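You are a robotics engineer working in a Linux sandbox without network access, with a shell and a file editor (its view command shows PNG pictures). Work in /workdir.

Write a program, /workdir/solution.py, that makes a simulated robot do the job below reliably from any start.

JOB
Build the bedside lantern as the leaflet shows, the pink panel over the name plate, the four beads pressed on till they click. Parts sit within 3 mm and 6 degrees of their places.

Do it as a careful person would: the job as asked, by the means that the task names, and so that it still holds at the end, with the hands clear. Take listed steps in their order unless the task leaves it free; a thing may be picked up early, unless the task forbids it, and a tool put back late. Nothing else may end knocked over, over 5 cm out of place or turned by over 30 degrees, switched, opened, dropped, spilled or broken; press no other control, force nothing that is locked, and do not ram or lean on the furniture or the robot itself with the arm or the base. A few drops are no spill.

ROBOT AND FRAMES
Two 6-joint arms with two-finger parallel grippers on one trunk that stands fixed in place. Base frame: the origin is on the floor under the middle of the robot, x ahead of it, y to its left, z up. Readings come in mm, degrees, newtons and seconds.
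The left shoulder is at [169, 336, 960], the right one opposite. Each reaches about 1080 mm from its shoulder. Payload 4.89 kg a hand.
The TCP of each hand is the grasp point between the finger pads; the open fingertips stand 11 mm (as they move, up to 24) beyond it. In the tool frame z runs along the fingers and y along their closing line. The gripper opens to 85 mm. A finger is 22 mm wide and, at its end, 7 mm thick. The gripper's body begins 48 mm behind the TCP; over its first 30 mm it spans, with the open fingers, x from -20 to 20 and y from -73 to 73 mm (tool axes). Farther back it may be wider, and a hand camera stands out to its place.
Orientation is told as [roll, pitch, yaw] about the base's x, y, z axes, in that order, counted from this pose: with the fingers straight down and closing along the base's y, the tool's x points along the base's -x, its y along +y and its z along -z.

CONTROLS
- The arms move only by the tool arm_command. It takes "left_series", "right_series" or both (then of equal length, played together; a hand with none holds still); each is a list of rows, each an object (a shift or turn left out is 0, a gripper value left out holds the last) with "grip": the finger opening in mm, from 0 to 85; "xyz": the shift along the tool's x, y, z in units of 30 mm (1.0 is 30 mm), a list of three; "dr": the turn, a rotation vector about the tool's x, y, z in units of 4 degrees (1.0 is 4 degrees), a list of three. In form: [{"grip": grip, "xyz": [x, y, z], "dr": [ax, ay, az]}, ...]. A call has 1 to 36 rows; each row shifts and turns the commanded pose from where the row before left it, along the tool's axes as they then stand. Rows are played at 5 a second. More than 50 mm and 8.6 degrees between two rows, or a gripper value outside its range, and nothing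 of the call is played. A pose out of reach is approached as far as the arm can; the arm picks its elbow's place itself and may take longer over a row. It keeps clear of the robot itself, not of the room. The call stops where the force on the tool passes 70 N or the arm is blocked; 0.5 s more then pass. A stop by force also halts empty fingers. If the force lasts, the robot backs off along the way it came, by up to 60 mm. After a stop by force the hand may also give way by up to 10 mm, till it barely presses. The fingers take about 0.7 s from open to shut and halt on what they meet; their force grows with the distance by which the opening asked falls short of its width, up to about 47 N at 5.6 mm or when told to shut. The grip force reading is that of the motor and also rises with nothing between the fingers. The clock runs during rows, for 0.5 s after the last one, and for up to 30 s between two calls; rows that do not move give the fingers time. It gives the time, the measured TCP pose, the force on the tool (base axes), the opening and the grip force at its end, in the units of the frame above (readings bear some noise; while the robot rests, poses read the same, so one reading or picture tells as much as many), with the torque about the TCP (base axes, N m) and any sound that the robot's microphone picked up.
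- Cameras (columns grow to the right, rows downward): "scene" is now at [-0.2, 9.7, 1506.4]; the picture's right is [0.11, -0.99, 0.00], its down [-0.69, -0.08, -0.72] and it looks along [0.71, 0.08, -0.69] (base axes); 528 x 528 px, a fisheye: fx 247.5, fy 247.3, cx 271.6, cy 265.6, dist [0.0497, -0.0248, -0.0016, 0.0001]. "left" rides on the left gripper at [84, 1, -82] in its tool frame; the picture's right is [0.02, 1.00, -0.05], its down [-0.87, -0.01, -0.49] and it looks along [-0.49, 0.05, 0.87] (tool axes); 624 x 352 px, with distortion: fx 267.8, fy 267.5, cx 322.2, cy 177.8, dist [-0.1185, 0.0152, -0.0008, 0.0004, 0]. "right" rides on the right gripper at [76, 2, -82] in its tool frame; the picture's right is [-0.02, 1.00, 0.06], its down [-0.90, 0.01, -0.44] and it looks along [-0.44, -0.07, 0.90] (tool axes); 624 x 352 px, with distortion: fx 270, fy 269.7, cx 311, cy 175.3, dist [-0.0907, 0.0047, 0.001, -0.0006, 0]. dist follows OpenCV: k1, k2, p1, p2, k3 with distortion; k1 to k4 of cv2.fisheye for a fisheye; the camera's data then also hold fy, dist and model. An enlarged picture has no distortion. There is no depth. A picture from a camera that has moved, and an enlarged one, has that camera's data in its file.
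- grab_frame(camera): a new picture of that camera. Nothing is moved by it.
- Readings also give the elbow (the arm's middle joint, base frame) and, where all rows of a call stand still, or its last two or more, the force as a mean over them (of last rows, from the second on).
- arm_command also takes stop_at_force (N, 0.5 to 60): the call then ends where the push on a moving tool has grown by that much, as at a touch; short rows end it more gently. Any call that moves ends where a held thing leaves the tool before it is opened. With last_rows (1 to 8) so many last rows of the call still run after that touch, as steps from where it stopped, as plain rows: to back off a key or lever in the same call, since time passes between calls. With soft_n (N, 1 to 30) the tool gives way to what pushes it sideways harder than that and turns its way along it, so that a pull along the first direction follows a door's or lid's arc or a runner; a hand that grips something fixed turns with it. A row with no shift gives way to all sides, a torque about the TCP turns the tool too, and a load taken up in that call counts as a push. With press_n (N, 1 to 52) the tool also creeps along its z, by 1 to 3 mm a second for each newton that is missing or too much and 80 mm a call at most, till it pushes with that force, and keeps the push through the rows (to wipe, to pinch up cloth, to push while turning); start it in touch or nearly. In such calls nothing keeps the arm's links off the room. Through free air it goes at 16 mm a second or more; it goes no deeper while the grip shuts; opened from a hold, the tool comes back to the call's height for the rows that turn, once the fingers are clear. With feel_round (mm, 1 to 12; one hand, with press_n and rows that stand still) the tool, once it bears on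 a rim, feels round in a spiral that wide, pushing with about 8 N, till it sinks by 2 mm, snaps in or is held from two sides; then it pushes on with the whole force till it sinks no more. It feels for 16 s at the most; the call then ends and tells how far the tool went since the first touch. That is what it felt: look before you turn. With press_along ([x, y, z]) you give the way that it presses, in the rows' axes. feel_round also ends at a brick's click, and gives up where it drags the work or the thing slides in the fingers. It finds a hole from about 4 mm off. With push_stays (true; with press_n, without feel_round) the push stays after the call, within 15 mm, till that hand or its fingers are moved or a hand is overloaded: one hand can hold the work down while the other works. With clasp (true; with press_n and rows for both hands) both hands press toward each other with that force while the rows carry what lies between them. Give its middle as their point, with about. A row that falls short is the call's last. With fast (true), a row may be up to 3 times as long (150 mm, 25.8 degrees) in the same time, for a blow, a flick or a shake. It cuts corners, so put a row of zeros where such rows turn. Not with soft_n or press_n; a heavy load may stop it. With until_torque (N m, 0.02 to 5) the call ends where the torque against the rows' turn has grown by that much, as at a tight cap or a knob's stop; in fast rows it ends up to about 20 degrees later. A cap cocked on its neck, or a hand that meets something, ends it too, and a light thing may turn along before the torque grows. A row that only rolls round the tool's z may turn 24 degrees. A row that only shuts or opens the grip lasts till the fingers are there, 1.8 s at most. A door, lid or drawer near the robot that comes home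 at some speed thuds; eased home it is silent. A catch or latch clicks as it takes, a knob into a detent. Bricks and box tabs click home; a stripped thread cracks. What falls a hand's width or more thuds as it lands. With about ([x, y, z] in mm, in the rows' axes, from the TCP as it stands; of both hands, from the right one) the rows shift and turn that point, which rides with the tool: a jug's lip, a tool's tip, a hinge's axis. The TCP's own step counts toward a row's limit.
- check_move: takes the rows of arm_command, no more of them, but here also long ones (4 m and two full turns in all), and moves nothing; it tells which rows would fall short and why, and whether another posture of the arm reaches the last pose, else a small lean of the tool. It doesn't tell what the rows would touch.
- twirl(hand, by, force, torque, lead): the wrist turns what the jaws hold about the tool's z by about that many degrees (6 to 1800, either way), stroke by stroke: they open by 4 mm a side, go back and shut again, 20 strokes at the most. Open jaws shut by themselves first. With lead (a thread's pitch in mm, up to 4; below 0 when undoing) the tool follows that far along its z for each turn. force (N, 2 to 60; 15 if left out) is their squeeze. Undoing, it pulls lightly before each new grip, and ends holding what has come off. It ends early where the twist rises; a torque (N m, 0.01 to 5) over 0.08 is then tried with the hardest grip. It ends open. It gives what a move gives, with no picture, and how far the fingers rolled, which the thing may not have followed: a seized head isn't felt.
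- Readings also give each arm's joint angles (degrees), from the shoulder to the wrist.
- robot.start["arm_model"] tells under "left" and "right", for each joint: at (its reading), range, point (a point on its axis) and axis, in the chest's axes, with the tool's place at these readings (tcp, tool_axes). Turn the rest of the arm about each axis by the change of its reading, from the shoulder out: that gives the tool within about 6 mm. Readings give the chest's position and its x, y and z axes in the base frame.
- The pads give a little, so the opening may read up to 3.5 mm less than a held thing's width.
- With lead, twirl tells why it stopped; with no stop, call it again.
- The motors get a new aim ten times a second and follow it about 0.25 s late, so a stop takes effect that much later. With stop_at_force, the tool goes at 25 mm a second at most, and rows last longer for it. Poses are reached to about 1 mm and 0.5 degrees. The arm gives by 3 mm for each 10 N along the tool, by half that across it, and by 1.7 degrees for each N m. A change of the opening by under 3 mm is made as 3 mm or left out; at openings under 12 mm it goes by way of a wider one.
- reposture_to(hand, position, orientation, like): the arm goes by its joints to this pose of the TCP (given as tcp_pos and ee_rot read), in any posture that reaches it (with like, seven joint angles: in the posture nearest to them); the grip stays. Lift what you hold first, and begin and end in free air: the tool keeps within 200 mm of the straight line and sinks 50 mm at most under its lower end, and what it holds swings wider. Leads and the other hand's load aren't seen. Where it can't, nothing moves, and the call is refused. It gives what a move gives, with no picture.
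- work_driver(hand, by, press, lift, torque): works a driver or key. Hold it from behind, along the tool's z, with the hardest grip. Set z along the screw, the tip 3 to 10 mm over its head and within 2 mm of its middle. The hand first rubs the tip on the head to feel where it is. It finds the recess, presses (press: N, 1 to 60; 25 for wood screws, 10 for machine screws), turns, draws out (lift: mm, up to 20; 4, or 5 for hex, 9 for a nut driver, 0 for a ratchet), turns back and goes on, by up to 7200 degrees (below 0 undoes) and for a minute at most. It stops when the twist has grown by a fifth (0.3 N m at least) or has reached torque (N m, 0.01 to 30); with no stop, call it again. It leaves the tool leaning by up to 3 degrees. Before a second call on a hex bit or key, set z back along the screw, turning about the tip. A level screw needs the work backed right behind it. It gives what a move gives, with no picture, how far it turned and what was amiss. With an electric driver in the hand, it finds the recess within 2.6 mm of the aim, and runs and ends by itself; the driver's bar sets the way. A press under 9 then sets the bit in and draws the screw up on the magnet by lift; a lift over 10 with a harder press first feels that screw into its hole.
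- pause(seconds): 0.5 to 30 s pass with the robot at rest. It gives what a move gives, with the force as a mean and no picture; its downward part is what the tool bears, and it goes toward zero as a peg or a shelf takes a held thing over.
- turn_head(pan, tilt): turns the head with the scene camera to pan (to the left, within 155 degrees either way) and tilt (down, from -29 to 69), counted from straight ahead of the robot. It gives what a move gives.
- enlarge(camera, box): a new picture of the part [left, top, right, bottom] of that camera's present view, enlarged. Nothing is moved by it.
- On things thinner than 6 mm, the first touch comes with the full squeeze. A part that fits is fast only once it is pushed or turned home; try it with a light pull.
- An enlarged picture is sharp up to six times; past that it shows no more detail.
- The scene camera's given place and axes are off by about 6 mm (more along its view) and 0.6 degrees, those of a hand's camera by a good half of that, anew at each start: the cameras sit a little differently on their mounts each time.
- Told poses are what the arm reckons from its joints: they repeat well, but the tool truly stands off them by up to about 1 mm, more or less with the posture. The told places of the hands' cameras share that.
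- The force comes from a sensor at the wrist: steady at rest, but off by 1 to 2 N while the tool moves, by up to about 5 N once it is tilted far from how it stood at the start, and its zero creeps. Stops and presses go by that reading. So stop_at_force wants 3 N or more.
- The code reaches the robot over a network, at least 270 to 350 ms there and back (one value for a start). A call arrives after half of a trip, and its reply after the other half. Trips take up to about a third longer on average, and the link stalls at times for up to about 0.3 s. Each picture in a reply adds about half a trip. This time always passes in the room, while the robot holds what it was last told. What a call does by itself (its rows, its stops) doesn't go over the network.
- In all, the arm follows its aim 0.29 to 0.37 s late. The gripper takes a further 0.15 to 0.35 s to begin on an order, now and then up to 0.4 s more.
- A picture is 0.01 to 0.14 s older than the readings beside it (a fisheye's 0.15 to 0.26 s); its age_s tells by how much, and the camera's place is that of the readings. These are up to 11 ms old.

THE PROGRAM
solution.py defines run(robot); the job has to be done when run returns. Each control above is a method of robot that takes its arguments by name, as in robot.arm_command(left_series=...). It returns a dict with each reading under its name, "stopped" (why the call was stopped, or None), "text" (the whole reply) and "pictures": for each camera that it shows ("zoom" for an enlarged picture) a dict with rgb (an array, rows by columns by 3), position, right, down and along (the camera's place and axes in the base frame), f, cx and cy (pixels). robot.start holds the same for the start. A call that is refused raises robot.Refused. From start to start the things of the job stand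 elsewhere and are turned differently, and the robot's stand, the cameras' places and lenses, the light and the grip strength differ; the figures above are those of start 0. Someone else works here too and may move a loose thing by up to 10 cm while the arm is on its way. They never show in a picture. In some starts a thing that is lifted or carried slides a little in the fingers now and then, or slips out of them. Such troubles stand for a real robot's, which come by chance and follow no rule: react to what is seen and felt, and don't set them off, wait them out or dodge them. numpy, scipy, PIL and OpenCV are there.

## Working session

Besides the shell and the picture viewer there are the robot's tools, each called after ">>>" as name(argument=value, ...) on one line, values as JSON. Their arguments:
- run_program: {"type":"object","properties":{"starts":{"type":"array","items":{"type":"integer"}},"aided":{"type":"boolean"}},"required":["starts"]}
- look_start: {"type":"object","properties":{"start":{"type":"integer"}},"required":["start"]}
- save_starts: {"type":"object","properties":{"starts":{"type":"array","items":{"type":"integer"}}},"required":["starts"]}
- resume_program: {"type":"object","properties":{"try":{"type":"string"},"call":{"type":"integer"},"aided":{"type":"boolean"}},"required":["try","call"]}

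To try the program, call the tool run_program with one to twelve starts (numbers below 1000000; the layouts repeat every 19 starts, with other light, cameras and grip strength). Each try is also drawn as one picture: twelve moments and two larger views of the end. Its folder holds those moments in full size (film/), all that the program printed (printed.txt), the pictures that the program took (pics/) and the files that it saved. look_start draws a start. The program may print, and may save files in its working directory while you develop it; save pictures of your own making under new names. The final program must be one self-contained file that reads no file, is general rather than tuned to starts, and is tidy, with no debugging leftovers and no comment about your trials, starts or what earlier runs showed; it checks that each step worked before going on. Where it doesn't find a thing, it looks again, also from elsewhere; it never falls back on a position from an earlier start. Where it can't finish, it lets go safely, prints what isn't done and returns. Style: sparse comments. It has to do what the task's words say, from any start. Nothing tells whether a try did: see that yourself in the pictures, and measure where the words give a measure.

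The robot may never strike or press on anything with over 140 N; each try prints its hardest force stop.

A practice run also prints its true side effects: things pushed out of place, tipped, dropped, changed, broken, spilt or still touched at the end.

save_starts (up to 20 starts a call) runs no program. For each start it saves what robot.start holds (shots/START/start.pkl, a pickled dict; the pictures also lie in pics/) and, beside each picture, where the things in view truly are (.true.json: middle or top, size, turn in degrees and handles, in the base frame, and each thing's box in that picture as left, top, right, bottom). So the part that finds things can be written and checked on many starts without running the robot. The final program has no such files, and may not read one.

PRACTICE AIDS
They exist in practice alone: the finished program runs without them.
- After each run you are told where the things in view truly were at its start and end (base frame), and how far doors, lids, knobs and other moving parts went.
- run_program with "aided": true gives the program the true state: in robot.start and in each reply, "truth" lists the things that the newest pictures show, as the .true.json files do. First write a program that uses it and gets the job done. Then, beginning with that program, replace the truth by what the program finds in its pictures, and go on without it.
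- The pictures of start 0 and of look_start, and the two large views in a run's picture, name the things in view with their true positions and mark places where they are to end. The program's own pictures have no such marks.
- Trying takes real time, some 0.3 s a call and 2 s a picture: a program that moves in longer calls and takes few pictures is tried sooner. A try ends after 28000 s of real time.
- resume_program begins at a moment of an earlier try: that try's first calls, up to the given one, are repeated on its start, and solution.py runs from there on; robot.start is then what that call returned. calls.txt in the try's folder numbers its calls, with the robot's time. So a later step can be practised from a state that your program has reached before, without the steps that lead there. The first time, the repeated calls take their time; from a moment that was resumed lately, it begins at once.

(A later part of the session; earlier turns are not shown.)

View /workdir/m.jpg

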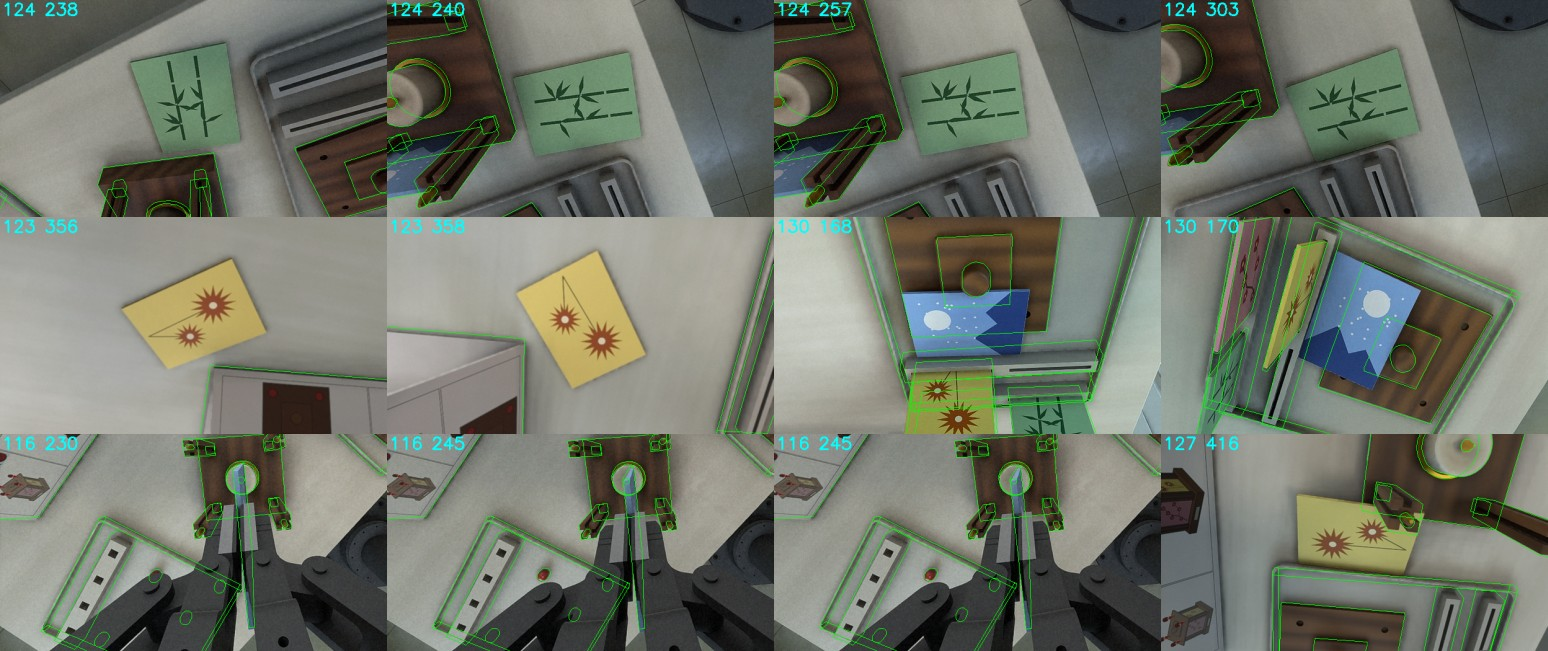

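```bash
cd /workdir && wc -l src/*.py && cat build.sh && cat src/f_build.py
```

```text
   252 src/a_geom.py
   229 src/b_vision.py
   223 src/c_find.py
   221 src/d_world.py
   184 src/e_robot.py
   963 src/f_build.py
  2072 total
#!/bin/bash
cd /workdir
if [ "$1" = final ]; then cat src/[a-y]_*.py | grep -v '^\s*trace(' > solution.py; else cat src/[a-y]_*.py dev/z_dev.py > solution.py; fi
if [ "$1" = drop ]; then (echo "DROP=$2; SKIP=$3"; cat dev/y_drop.py) >> solution.py; fi
python3 -m py_compile solution.py && wc -l solution.py


# The job

Plan = collections.namedtuple("Plan", "cost arm thing spin grasp target")
Tipping = collections.namedtuple("Tipping", "cost arm path in_hand stop")
# The cost from which on a plan is likely to touch something.
AWKWARD = 200.0
TIPPING_GAP = 36.0
# How far the fingers may point out of a fallen panel's plane, and how deep they then reach past its edge.
PINCHES = ((0, 22), (22, 15), (38, 10), (48, 8), (48, 6))


def steps_of(size, panels):
    """Each part's kind and its slot on the base, in the leaflet's order."""
    sockets = [pose(x * PITCH * size, y * PITCH * size) for x, y in CORNERS]
    front, roof = pose(0, -PITCH * size, BASE_TOP * size), (BASE_TOP - TENON + POST_TOP) * size
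    return [("candle", pose(z=BASE_TOP * size)),
            *(("post", raised(corner, (BASE_TOP - TENON) * size)) for corner in sockets),
            *((colour, pose(yaw=90 * side) @ front) for colour, side in panels),
            ("roof", pose(z=roof)),
            *(("bead", raised(corner, roof + ROOF_PLATE * size)) for corner in sockets)]


def spins_of(kind):
    return [pose(yaw=spin) for spin in np.arange(0, 360, max(KINDS[kind].symmetry, 15))]


def backed(hand, thing, extra=0.0):
    """The hand drawn up between its own jaws till its fingertips are clear of a thing."""
    way = np.array([0, 0, 1.0]) - hand[:3, 1] * hand[2, 1] + 0.05 * hand[:3, 2]
    way /= norm(way)
    overlap = (thing.points @ way).max() - (corners(hand_model(0)[:2], hand) @ way).min()
    return pose(*(way * (overlap + 10 + extra))) @ hand


def flush(in_hand):
    """How a panel that is gripped askew comes to lie between the pads."""
    axis = np.cross(in_hand[:3, 1] * np.sign(in_hand[1, 1]), (0, 1, 0))
    T = pose(z=-15) @ turning(np.degrees(axis) / np.sinc(np.arcsin(norm(axis)) / np.pi)) @ pose(z=15) @ in_hand
    return pose(y=-T[1, 3]) @ T


def tipping_path(panel, quarter, corner, spin):
    """The far edge of a lying panel, the open hand's poses that tip it up about it, and how it's then held.

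    A corner of one pad presses the panel against a stop and lifts its near edge. The hand then turns
    about that corner till the rest of the pad is under the panel.
    """
    edge, pivot = panel.pose @ panel.rim(quarter), panel.pose @ panel.rim(quarter + 2) @ pose(pitch=180)
    pivot = pivot @ pose(yaw=180 * (pivot[2, 1] < 0))
    slope = heading(pivot[2, 1:3])
    # the panel's slope, the push along it, the hand's lean, twist and swivel, and the depth on the pad
    stages = [(slope, -6, 0, -8, 90, 0), (slope, 0, 0, -8, 90, 0), (slope, 3, 0, -8, 90, 0), (slope + 4, 4, 0, -8, 90, 0),
              (slope + 12, 5, 0, -8, 90, 0), (22, 5, 5, -5, 55, 0), (25, 5, 10, 5, 20, 0), (28, 5, 14, 22, 8, 0),
              (38, 5, 28, 22, 0, 0), (38, 0, 28, 22, 0, 12)]
    steps = np.vstack([stages[:2], *(np.linspace(a, b, 7)[1:] for a, b in zip(stages[1:], stages[2:]))])
    path = [pivot @ pose(roll=slope - rise) @ pose(z=gap(edge, pivot) - push, roll=rise + lean - 90)
            @ pose(z=-depth, pitch=corner * twist) @ pose(yaw=-corner * swivel)
            @ pose(11 * corner, TIPPING_GAP / 2, tip_length(TIPPING_GAP), yaw=spin)
            for rise, push, lean, twist, swivel, depth in steps]
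    tipped = pivot @ pose(roll=slope - 46) @ inv(pivot) @ panel.pose
    return pivot @ pose(roll=slope), path, flush(inv(path[-1]) @ tipped)


class Builder:
    def __init__(self, robot):
        self.robot, self.head = robot, Head(robot)
        self.arms = [Arm(robot, "left"), Arm(robot, "right")]
        self.world = self.active = self.in_hand = self.panels = None
        self.measured, self.steps, self.origins, self.failures = [], [], {}, []
        self.swerves = itertools.cycle((0, 0, 0, 25, -25))

    # Moving about

    def other(self, arm):
        return self.arms[arm is self.arms[0]]

    def room(self, arm, hand, opening, cloud):
        """How much room the hand and its load have at a pose."""
        held = arm.least_opening and self.world.held
        bodies = [(hand_model(opening), hand)] + ([(held.model, hand @ self.in_hand)] if held else [])
        return min(clearance(bodies, cloud), *(lowest(*body) - self.world.level for body in bodies))

    def travel(self, arm, goal, opening=None):
        """Goes up, across and down, as low as leaves good room; the other arm makes way first."""
        if goal is not arm.home:
            self.park(self.other(arm))
            self.active = arm
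        cloud, widest, routes = self.world.cloud(), round(max(arm.opening, opening or 0)), []
        low = min(arm.pose[2, 3], goal[2, 3])
        for height in np.arange(low, max(low + 1, self.world.level + 480), 20):
            start, end = (arm.nearest(raised(T, height - T[2, 3])) if height > T[2, 3] + 1 else T
                          for T in (arm.pose, goal))
            room = min(self.room(arm, T, widest, cloud) for T in [start, *arm.line(start, end, 25)])
            routes.append((room - height / 100, start, end))
            if room > min(25, 3 + 0.25 * gap(start, end) + 0.4 * norm(turn_vector(inv(start) @ end))):
                routes = routes[-1:]
                break
        _, start, end = max(routes, key=lambda route: route[0])
        if opening is not None and gap(start, arm.pose) > 1 and abs(opening - arm.opening) > 3:
            arm.move(start)
        arm.move(*[T for T in (start, end) if gap(T, arm.pose) > 2 and T is not goal], goal, grip=opening)
        if gap(arm.pose, goal) > 2.5:
            arm.move(goal)

    def park(self, *arms):
        for arm in arms or self.arms:
            if gap(arm.pose, arm.home) > 20 and not arm.stays:
                self.travel(arm, arm.home)

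    @contextlib.contextmanager
    def staying(self, arm):
        """Leaves an arm where it is, as an obstacle, while the other one works."""
        hand, arm.stays = Thing("hand", 1.0, arm.pose), True
        self.world.fixtures.append(hand)
        try:
            yield
        finally:
            self.world.fixtures.remove(hand)
            arm.stays = False

    # Getting ready

    def find_base(self):
        wide = self.head.look(box((420, 1250), (-560, 560), (TABLE_GUESS,)))
        self.head.camera.balance(wide)
        level = self.world.level if self.world else TABLE_GUESS
        found = [entry for size in (0.88, 0.96, 1.04, 1.12)
                 for entry in guesses(wide, "base", size, standing("base"), level, 3)]
        for _, base in sorted(found, key=lambda entry: -entry[0])[:6]:
            view = self.head.look(base.around(90))
            self.head.camera.balance(view)

            def place(x):
                return base.pose @ pose(*x[:2], yaw=x[2]) @ scaling(1 + x[3])

            x, (outline,) = fit([(view, base.model, place, ())], (8, 8, 5, 0.08), 8)
            trace("base", base.pose[:3, 3], base.size, x, outline.support(place(x)), outline.support(place(x), 1))
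            if outline.support(place(x)) > 0.55 and outline.support(place(x), 1) > 0.4:
                return Thing("base", base.size * (1 + x[3]), base.pose @ pose(*x[:2], yaw=x[2])), view
        raise Setback("the base can't be found")

    def adjust(self, views, mount, spread, reach):
        """Fits how the views' camera sits and the base's pose and size, within the given spreads."""
        camera, base = views[0].camera, self.world.base
        before = camera.correction
        for pieces, distance in ((1, reach), (None, 3)):
            def placer(view, start=base.pose):
                return lambda x: (view.pose @ inv(pose(*x[:6])) @ view.inverse
                                  @ start @ pose(*x[6:9], yaw=x[9]) @ scaling(1 + x[10]))

            for view in views:
                view.refresh()
            items = [(view, base.model[:pieces], placer(view), ()) for view in views]
            x, outlines = fit(items, (*mount, *spread), distance)
            supports = [outline.support(item[2](x)) for outline, item in zip(outlines, items) if outline.visible > 0.3]
            camera.correction = camera.correction @ pose(*x[:6])
            base = Thing("base", base.size * (1 + x[10]), base.pose @ pose(*x[6:9], yaw=x[9]))
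        trace("adjust", camera.name, camera.correction[:3, 3], turn_vector(camera.correction), base.pose[:3, 3], "%.4f" % base.size, np.array(supports))
        if min(supports, default=0) < 0.5:
            camera.correction = before
            raise Setback("the base isn't where it was seen")
        self.world.base, self.world.level = base, base.pose[2, 3]

    def touch_base(self, arm):
        """Sets the shut fingers down inside the ring; gives how much higher the base is than thought."""
        top = apply(self.world.base.pose, (0, 0, BASE_TOP * self.world.size))
        outward = arm.posture(pose(*top))[1]
        hands = [pose(*top, pitch=-lean, yaw=outward) @ pose(z=tip_length(0)) for lean in range(0, 36, 5)]
        hand = next((hand for hand in hands if arm.reaches(raised(hand, -15), raised(hand, 30))), None)
        if hand is None:
            raise Setback("the base is out of reach")
        self.travel(arm, raised(hand, 18), 0)
        if not arm.sink(hand[2, 3] - 15, 4, 3):
            raise Setback("the base wasn't felt")
        return lowest(hand_model(0), arm.pose) - top[2]

    def measure_base(self, arm):
        """Looks at the base from all round and touches it, which also shows how the hand's camera sits."""
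        world = self.world
        sides = sorted((pose(yaw=yaw) for yaw in (0, 90, 180, 270)),
                       key=lambda side: arm.posture(world.base.pose @ side)[2])
        views = []
        for side, back, height in zip(sides, (70, 35, 70, 35), (290, 215, 290, 215)):
            self.travel(arm, arm.nearest(world.base.pose @ side @ pose(-back, 0, height)), 0)
            views.append(arm.look(world.base.around(15 if self.measured else 45)))
        arm.camera.balance(views[0])
        doubt = (5, 5, 3, 2, 0.002) if self.measured else (20, 20, 20, 3, 0.05)
        self.adjust(views, (3, 3, 0, 0.3, 0.3, 0.4), doubt, 35)
        rise = self.touch_base(arm)
        trace("rise", rise)
        arm.move(raised(arm.pose, 40))
        if abs(rise) > 12:
            raise Setback("the base wasn't felt where it was seen")
        world.base.pose = raised(world.base.pose, rise)
        arm.camera.correction = inv(views[0].told) @ raised(views[0].told @ arm.camera.correction, rise)
        for side in reversed(sides):
            hand = world.base.pose @ side @ pose(z=95)
            if gap(arm.nearest(hand), hand) < 5:
                arm.move(arm.nearest(hand))
                views.append(arm.look(world.base.around(3)))
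        self.adjust(views, (3, 3, 1, 0.4, 0.4, 0.4), (2, 2, 0, 1, 0.02), 3)
        self.plate_side(views)
        return len(views) > len(sides)

    def plate_side(self, views):
        """Turns the base's frame so that the name plate faces its -y."""
        base, scores = self.world.base, {}
        patch = box(np.linspace(-15, 15, 9), (-BASE_HALF - 0.6,), (12, 14, 16)) * base.size
        for yaw, view in itertools.product((0, 90, 180, 270), views):
            T = base.pose @ pose(yaw=yaw)
            sight = apply(inv(T), view.eye) - patch.mean(0)
            if -sight[1] > 0.12 * norm(sight) and view.shows(view.project(apply(T, patch))).all():
                left, middle, right = (sample(view.rgb, view.project(apply(T, patch + (x * base.size, 0, 0)))).mean()
                                       for x in (-45, 0, 45))
                scores.setdefault(yaw, []).append(np.log(middle / max(left, right)))
        ranked = sorted((np.mean(scores.get(yaw, 0.25)), yaw) for yaw in (0, 90, 180, 270))
        trace("plate", ranked)
        if ranked[-1][0] - ranked[-2][0] < 0.15:
            raise Setback("the name plate can't be made out")
        base.pose = base.pose @ pose(yaw=ranked[-1][1])

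    def survey(self):
        """With the head's camera: the leaflet, the parts and their trays."""
        world = self.world
        area = box((520, 1300), (-620, 620), (world.level, world.level + 100))
        for _ in range(2):
            view = self.head.look(area)
            score, T, page = find_leaflet(view, world.level)
            leaflet = Thing("leaflet", 1.0, T)
            area = leaflet.around(25)
        self.panels = read_leaflet(view, page) or self.panels
        if score < 0.5 or not self.panels:
            raise Setback("the leaflet can't be read")
        world.fixtures, world.loose = [leaflet], []
        for side in (1, -1):
            area = box((-190, 170), (110 * side, 480 * side), (0, 130))
            world.discover(self.head.look(area + world.base.pose[:3, 3]))
        world.add_trays()

    def better_place(self):
        """The shift that brings the base within easy reach of both arms, staying between the trays."""
        world = self.world
        middle = world.base.pose[:3, 3]

        def strain(shift):
            return sum(max(0, norm((middle + shift - arm.root)[:2]) - 805) for arm in self.arms)

        if strain(0) < 12:
            return np.zeros(3)
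        cloud = world.cloud(world.base)
        best = (strain(0), np.zeros(3))
        for shift in box(np.arange(-220, 1, 10), np.arange(-120, 121, 10), (0,)):
            cost = strain(shift) + 0.2 * norm(shift)
            if cost < best[0] and (middle + shift)[0] > cloud[:, 0].min() + 50 and world.inset(middle + shift) > 0:
                room = min(clearance([(world.base.model[:1], pose(*(shift * share)) @ world.base.pose)], cloud)
                           for share in (0.25, 0.5, 0.75, 1))
                best = min(best, (cost + 4 * max(0, 15 - room), shift), key=lambda entry: entry[0])
        return best[1]

    def bring_near(self):
        """Slides the bare base to a better place by its ring, if need be; tells whether it did."""
        shift = self.better_place()
        if not shift.any():
            return False
        trace("shift", shift)
        arm = min(self.arms, key=lambda arm: norm(self.world.base.pose[:3, 3] - arm.root))
        self.touch_base(arm)
        arm.move(raised(arm.pose, 1))
        slack = 11 * shift / norm(shift)
        start = arm.pose
        arm.feel(shift + slack, 15)
        self.world.base.pose = pose(*((arm.pose - start)[:2, 3] - slack[:2])) @ self.world.base.pose
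        arm.move(pose(*(-slack / 2)) @ arm.pose, raised(pose(*(-slack / 2)) @ arm.pose, 40))
        return True

    def get_ready(self):
        """Finds everything, brings the base within reach and measures it with both hands."""
< truncated lines 293-672 >
...w a panel sits in one hand with the other hand's camera; tells whether it could."""
        panel, start = self.world.held, arm.pose @ self.in_hand
        panel.pose, looker = start, self.other(arm)
        hand = min((start @ grasp @ pose(roll=roll) @ pose(z=110) for roll in (35, -35)), key=lambda T: T[0, 3])
        self.travel(looker, looker.nearest(hand), 85)

        def place(x):
            return arm.pose @ pose(*x[:3], pitch=x[3]) @ self.in_hand

        items = [(looker.look(panel.around(30)), panel.model, place, panel.blockers(self.world.things))]
        x, outlines = fit(items, (12, 0.5, 12, 10), 25)
        _, support = judge(outlines, place(x))
        if support > 0.6:
            panel.pose = place(x)
            self.in_hand = inv(arm.pose) @ panel.pose
        trace("  face", x, "%.2f" % support, check=panel)
        return support > 0.6

    def ways(self, thing, target):
        """Plans to get a part, the plainest first: for its place, or for a free spot to take it from anew."""
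        if thing.kind in PANELS and thing.fallen:
            yield self.plan(thing.kind)
            yield self.plan_tipping(thing)
            return
        yield self.plan(thing.kind, target)
        for pitch in () if thing.racked else {"post": (-90,), "roof": (0,)}.get(thing.kind, (0, -90)):
            yield self.plan(thing.kind, self.aside(thing, pose(pitch=pitch)))

    def best_way(self, thing, target, shift=(0, 0, 0)):
        """The best plan to get a part if it lay shifted so, or None."""
        start, plans = thing.pose, []
        thing.pose = pose(*shift) @ start
        for plan in filter(None, self.ways(thing, target)):
            plans.append(plan)
            if plan.cost < AWKWARD:
                break
        thing.pose = start
        return min(plans, key=lambda plan: plan.cost, default=None)

    def free_shifts(self, thing):
        """How far a part can slide in several directions without rolling or pushing anything."""
        world = self.world
        cloud = world.cloud(thing)
        least = max(min(clearance([thing.body], cloud), 0) - 0.7, -1.2)
        on_table = thing.middle[2] < world.level + KINDS[thing.kind].width * thing.size / 2 + 3.5
        for way in lathe((1, 0))[::2] @ pose(yaw=-heading(thing.pose[:3, 2]))[:3, :3]:
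            if thing.kind in ("bead", "candle") and tilt_of(thing.pose) > 45 and abs(way @ thing.pose[:3, 2]) < 0.85:
                continue
            shifts = list(itertools.takewhile(
                lambda shift: clearance([(thing.model, pose(*shift) @ thing.pose)], cloud) > least
                and world.inset(thing.middle + shift) > min(world.inset(thing.middle), 0) - 20,
                np.outer(np.arange(5, 131 if on_table else 46, 5), way)))
            if len(shifts) > 4:
                yield shifts[-2]
            if len(shifts) > 12:
                yield shifts[len(shifts) // 2]

    def make_room(self, thing, target, cost):
        """Slides a part to where it costs less to get, if there's such a place; tells whether it did."""
        options = [(self.best_way(thing, target, shift), shift) for shift in self.free_shifts(thing)]
        options = [(plan.cost + norm(shift) / 4 + 40, shift) for plan, shift in options if plan]
        options.sort(key=lambda option: option[0])
        return any(self.drag(thing, shift) for total, shift in options[:5] if total < cost)

    def pick_up(self, panel, plan):
        """Lifts a fallen panel; gives the arm that then holds it by its top."""
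        arm, steep = plan.arm, abs(panel.pose[2, 1]) < 0.6
        if isinstance(plan, Tipping):
            self.tip_up(panel, plan)
        else:
            self.take(plan)
        # A steep panel is drawn out along itself; a flat one swings up about its far edge.
        forward = arm.pose[:3, 1] * arm.pose[2, 1] * (1, 1, 0) * (-100 if steep else 50)
        arm.move(arm.nearest(raised(pose(*forward) @ arm.pose, 90)), step=10)
        return self.turn_over(arm)

    def get(self, thing, target):
        """Gives the arm that holds a part of that kind ready for its place, or None if it was only moved."""
        plan = self.best_way(thing, target)
        cost = plan.cost if plan else np.inf
        if cost > AWKWARD and not thing.racked and self.make_room(thing, target, cost):
            return None
        if not plan:
            raise Stuck("it can't be taken as it lies")
        if thing.kind in PANELS and thing.fallen:
            return self.pick_up(thing, plan)
        self.fetch(plan)
        if plan.target is target:
            self.origins[thing.kind] = plan.thing.pose
            return plan.arm
        _, turn = self.best_turn(plan.arm, thing.kind, plan.target, plan.grasp, self.world.cloud())
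        self.set_down(plan.arm, plan.target @ turn)
        return None

    # Fitting

    def find_lantern(self, arm):
        """Finds the lantern again after it has been moved."""
        world = self.world
        trace("LANTERN LOST")
        for turn in (0, 60, -60, 120):
            over = pose(*world.base.pose[:3, 3], yaw=yaw_of(arm.pose) + turn) @ pose(40, 0, 340)
            self.travel(arm, arm.nearest(over))
            if world.find_lantern(arm.look(world.base.around(110))):
                return
        raise Stuck("the lantern can't be found")

    def sight_over(self, arm, slot):
        """Brings the held part over its slot and looks at both; tells whether the lantern is where it was."""
        world, thing = self.world, self.world.held
        self.travel(arm, self.hover(thing.kind, world.base.pose @ slot @ inv(self.in_hand)))
        thing.pose = arm.pose @ self.in_hand
        mouth = slab({"bead": 12, "post": 35}.get(thing.kind, 55), *[KINDS[thing.kind].entry] * 2) * world.size
        views = [arm.look(np.vstack([thing.around(4), apply(world.base.pose @ slot, mouth)]))]
        if thing.kind == "post":
            views.append(arm.look(apply(thing.pose, slab(15, -10, 50))))
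        self.sight_held(arm, views)
        return world.sight_lantern(views[0])

    def enter(self, arm, slot, height, doubt):
        """Lowers a part that has caught on its slot's rim to a height, trying as far round as the doubt."""
        if self.world.held.kind not in PANELS:
            return arm.feel_round(doubt)
        # A lasting push on one corner would turn a panel in the fingers, so it only taps.
        above, axes = raised(arm.pose, 3), (self.world.base.pose @ slot)[:3, :2]
        for nudge in ((1, 0), (-1, 0), (0, 1), (0, -1)):
            arm.move(raised(arm.pose, 3), pose(*(axes @ nudge * doubt / 3)) @ above)
            if not arm.sink(height, 4, 1.5):
                break

    def insert(self, arm, slot, doubt):
        """One try at setting the held part into its slot; tells whether it went in."""
        world, thing, clicks = self.world, self.world.held, arm.clicks
        entry, leeway = KINDS[thing.kind].entry * world.size, KINDS[thing.kind].leeway
        if not self.sight_over(arm, slot):
            self.find_lantern(arm)
            self.sight_over(arm, slot)
        mouth = world.mouth(slot) @ inv(self.in_hand)
        home = mouth[2, 3]

        def short():
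            return arm.pose[2, 3] - home

        over = max(short(), entry + 10)
        arm.move(raised(arm.pose, over - short()), raised(mouth, over), step=15)
        if not arm.sink(home + entry + 4, 5):
            arm.settle(raised(mouth, short()), self.in_hand[:3, 3])
        trace("  aimed", (arm.pose @ self.in_hand - world.mouth(slot))[:3, 3], check=world.base)
        caught = arm.sink(home + entry - 7, 5, 2) and short() > 3.5
        if caught:
            trace("FEEL ROUND", thing.kind, "%.1f" % short())
            self.enter(arm, slot, home + entry - 7, doubt)
        if short() < max(entry - 5, 3.5):
            if short() < 20 or not arm.sink(home + 6, 8):
                arm.sink(home - leeway - 3, 8, 2)
        trace("  inserted", "short %.1f" % short(), arm.force)
        thing.pose, thing.fast = arm.pose @ self.in_hand, arm.clicks > clicks and thing.kind == "bead"
        if thing.fast or -leeway - 1 < short() < leeway:
            plain = thing.fast or (world.fitted and not caught)
            if plain or world.sight_lantern(arm.look(np.vstack([thing.points, world.base.points]))):
                return True
        trace("RETRY", thing.kind, "%.1f" % short())
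        arm.move(raised(arm.pose, max(entry + 8 - short(), 10)), step=15)
        return False

    def press(self, arm, bead):
        """Presses on a bead with the shut fingers, harder each time, till it clicks."""
        clicks, top = arm.clicks, apply(bead.pose, (0, 0, BEAD_TOP * bead.size))
        outward = arm.posture(pose(*top))[1]
        hands = [pose(*top, yaw=yaw_of(arm.pose)), *(pose(*top, pitch=-lean, yaw=outward) for lean in (8, 16, 24))]
        hands = [hand @ pose(z=tip_length(0)) for hand in hands]
        hand = next((hand for hand in hands if arm.reaches(raised(hand, -25), raised(hand, 25))), hands[-1])
        self.travel(arm, raised(hand, 10), 0)
        arm.settle(raised(hand, 10))
        for force in (25, 42, 56, 60):
            arm.sink(hand[2, 3] - 32, force, 2)
            trace("  pressed", force, arm.clicks - clicks, "short %.1f" % (arm.pose - hand)[2, 3], arm.force)
            bead.fast = arm.clicks > clicks
            if bead.fast:
                break
        arm.move(raised(arm.pose, 40))

    def bring(self, kind, slot):
        """Fetches a part and sets it into its slot; gives the part, or None if it had to be moved first."""
        world = self.world
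        arm = self.get(self.at_hand(kind)[0], world.base.pose @ slot)
        if arm is None:
            return None
        thing = world.held
        for attempt, doubt in enumerate((4, 6, 8, 8)):
            if attempt and kind in PANELS:
                thing.fallen = True
                arm = self.turn_over(arm)
            _, turn = self.best_turn(arm, kind, world.base.pose @ slot, inv(self.in_hand), world.cloud())
            if self.insert(arm, slot @ turn, doubt):
                self.release(arm)
                return thing
        effort, turn = self.best_turn(arm, kind, self.origins.get(kind, pose()), inv(self.in_hand), world.cloud())
        if effort < np.inf:
            self.set_down(arm, self.origins[kind] @ turn)
        raise Setback("it doesn't go into its place")

    def mount(self, kind, slot):
        world = self.world
        if not self.confirm(kind):
            self.search(kind)
        meant = Thing(kind, world.size, world.base.pose @ slot)
        thing = min(world.known(kind), key=lambda part: norm(part.middle - meant.middle))
        if norm(thing.middle - meant.middle) < KINDS[kind].leeway / 2 + 1 and tilt_of(thing.pose) < 4:
            world.loose.remove(thing)
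        else:
            thing = self.bring(kind, slot)
            if thing is None:
                return
        arm, thing.slot, thing.pose, thing.fallen = self.active, slot, world.mouth(slot), False
        world.fitted.append(thing)
        if kind == "bead" and not thing.fast:
            self.press(arm, thing)
        if kind in PANELS:
            self.travel(arm, arm.nearest(pose(*2 * (thing.pose - world.base.pose)[:2, 3]) @ arm.pose))
        world.sight_lantern(arm.look(thing.around(40)))
        trace("  placed", (inv(world.base.pose @ slot) @ thing.pose)[:3, 3], "tilt %.1f" % tilt_of(thing.pose), check=thing)

    def review(self):
        """Looks again at parts that weren't seen in their places; those that aren't there count as dropped."""
        world = self.world
        for part in [part for part in world.fitted if not part.seated]:
            trace("REVIEW", part.kind)
            if not any(world.sight_lantern(view) and part.seated for view in self.overlook(part.middle, 90)):
                trace("GONE", part.kind)
                world.fitted.remove(part)
                world.dropped[part.kind] = part.middle

    def open_steps(self):
        return [step for step in self.steps if not any(part.slot is step[1] for part in self.world.fitted)]

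    def prepare(self):
        for arm in self.arms:
            arm.move(arm.home)
        for pan, tilt in ((0, 45), (0, 45), (12, 38), (-12, 38), (0, 52), (0, 45)):
            self.head.turn(pan, tilt)
            try:
                return self.get_ready()
            except Setback as setback:
                trace("SETBACK", setback)
                reason = str(setback)
                self.park()
        raise Setback(reason)

    def assemble(self):
        world, tries, reason = self.world, collections.Counter(), "it doesn't stay in its place"
        while self.open_steps():
            kind, slot = self.open_steps()[0]
            tries[len(world.fitted)] += 1
            if tries[len(world.fitted)] > 8:
                raise Setback(f"{kind}: {reason}")
            try:
                if tries[len(world.fitted)] == 1 and kind in ("candle", self.panels[0][0]):
                    self.search(kind)
                self.mount(kind, slot)
                self.review()
            except Slipped as slip:
                trace("SLIPPED", kind, self.active.pose[:3, 3])
                world.dropped[kind], world.held, reason = self.active.pose[:3, 3], None, str(slip)
                self.active.move(self.active.nearest(raised(self.active.pose, 60)))
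            except Setback as setback:
                trace("SETBACK", kind, setback)
                reason = str(setback)
                tries[len(world.fitted)] += 3 * isinstance(setback, Stuck)
                if world.held:
                    self.let_go()

    def build(self):
        self.prepare()
        self.assemble()

    def let_go(self):
        """Lays what a hand still holds on a free spot, and takes the hands away."""
        for arm in self.arms:
            if arm.least_opening:
                thing = self.world.held
                thing.fallen = True
                with contextlib.suppress(Slipped):
                    self.set_down(arm, self.aside(thing, arm.pose @ self.in_hand))
                self.world.held, self.world.dropped[thing.kind] = None, arm.pose[:3, 3]
        self.park()

    def undone(self):
        if not self.steps:
            return ["the whole lantern"]
        unpressed = sum(part.kind == "bead" and not part.fast for part in self.world.fitted)
        return ([kind + " panel" * (kind in PANELS) + " not fitted" for kind, _ in self.open_steps()]
                + ["bead didn't click"] * unpressed)


def run(robot):
    builder = Builder(robot)
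    for stage in (builder.build, builder.let_go):
        try:
            stage()
        except (Setback, robot.Refused, ValueError, IndexError) as trouble:
            trace("STOPPED", traceback.format_exc()[-900:])
            print("Stopped:", trouble)
    trace("END", builder.undone())
    print("Not done: " + ", ".join(builder.undone()) if builder.undone() else "The lantern is built.")
```

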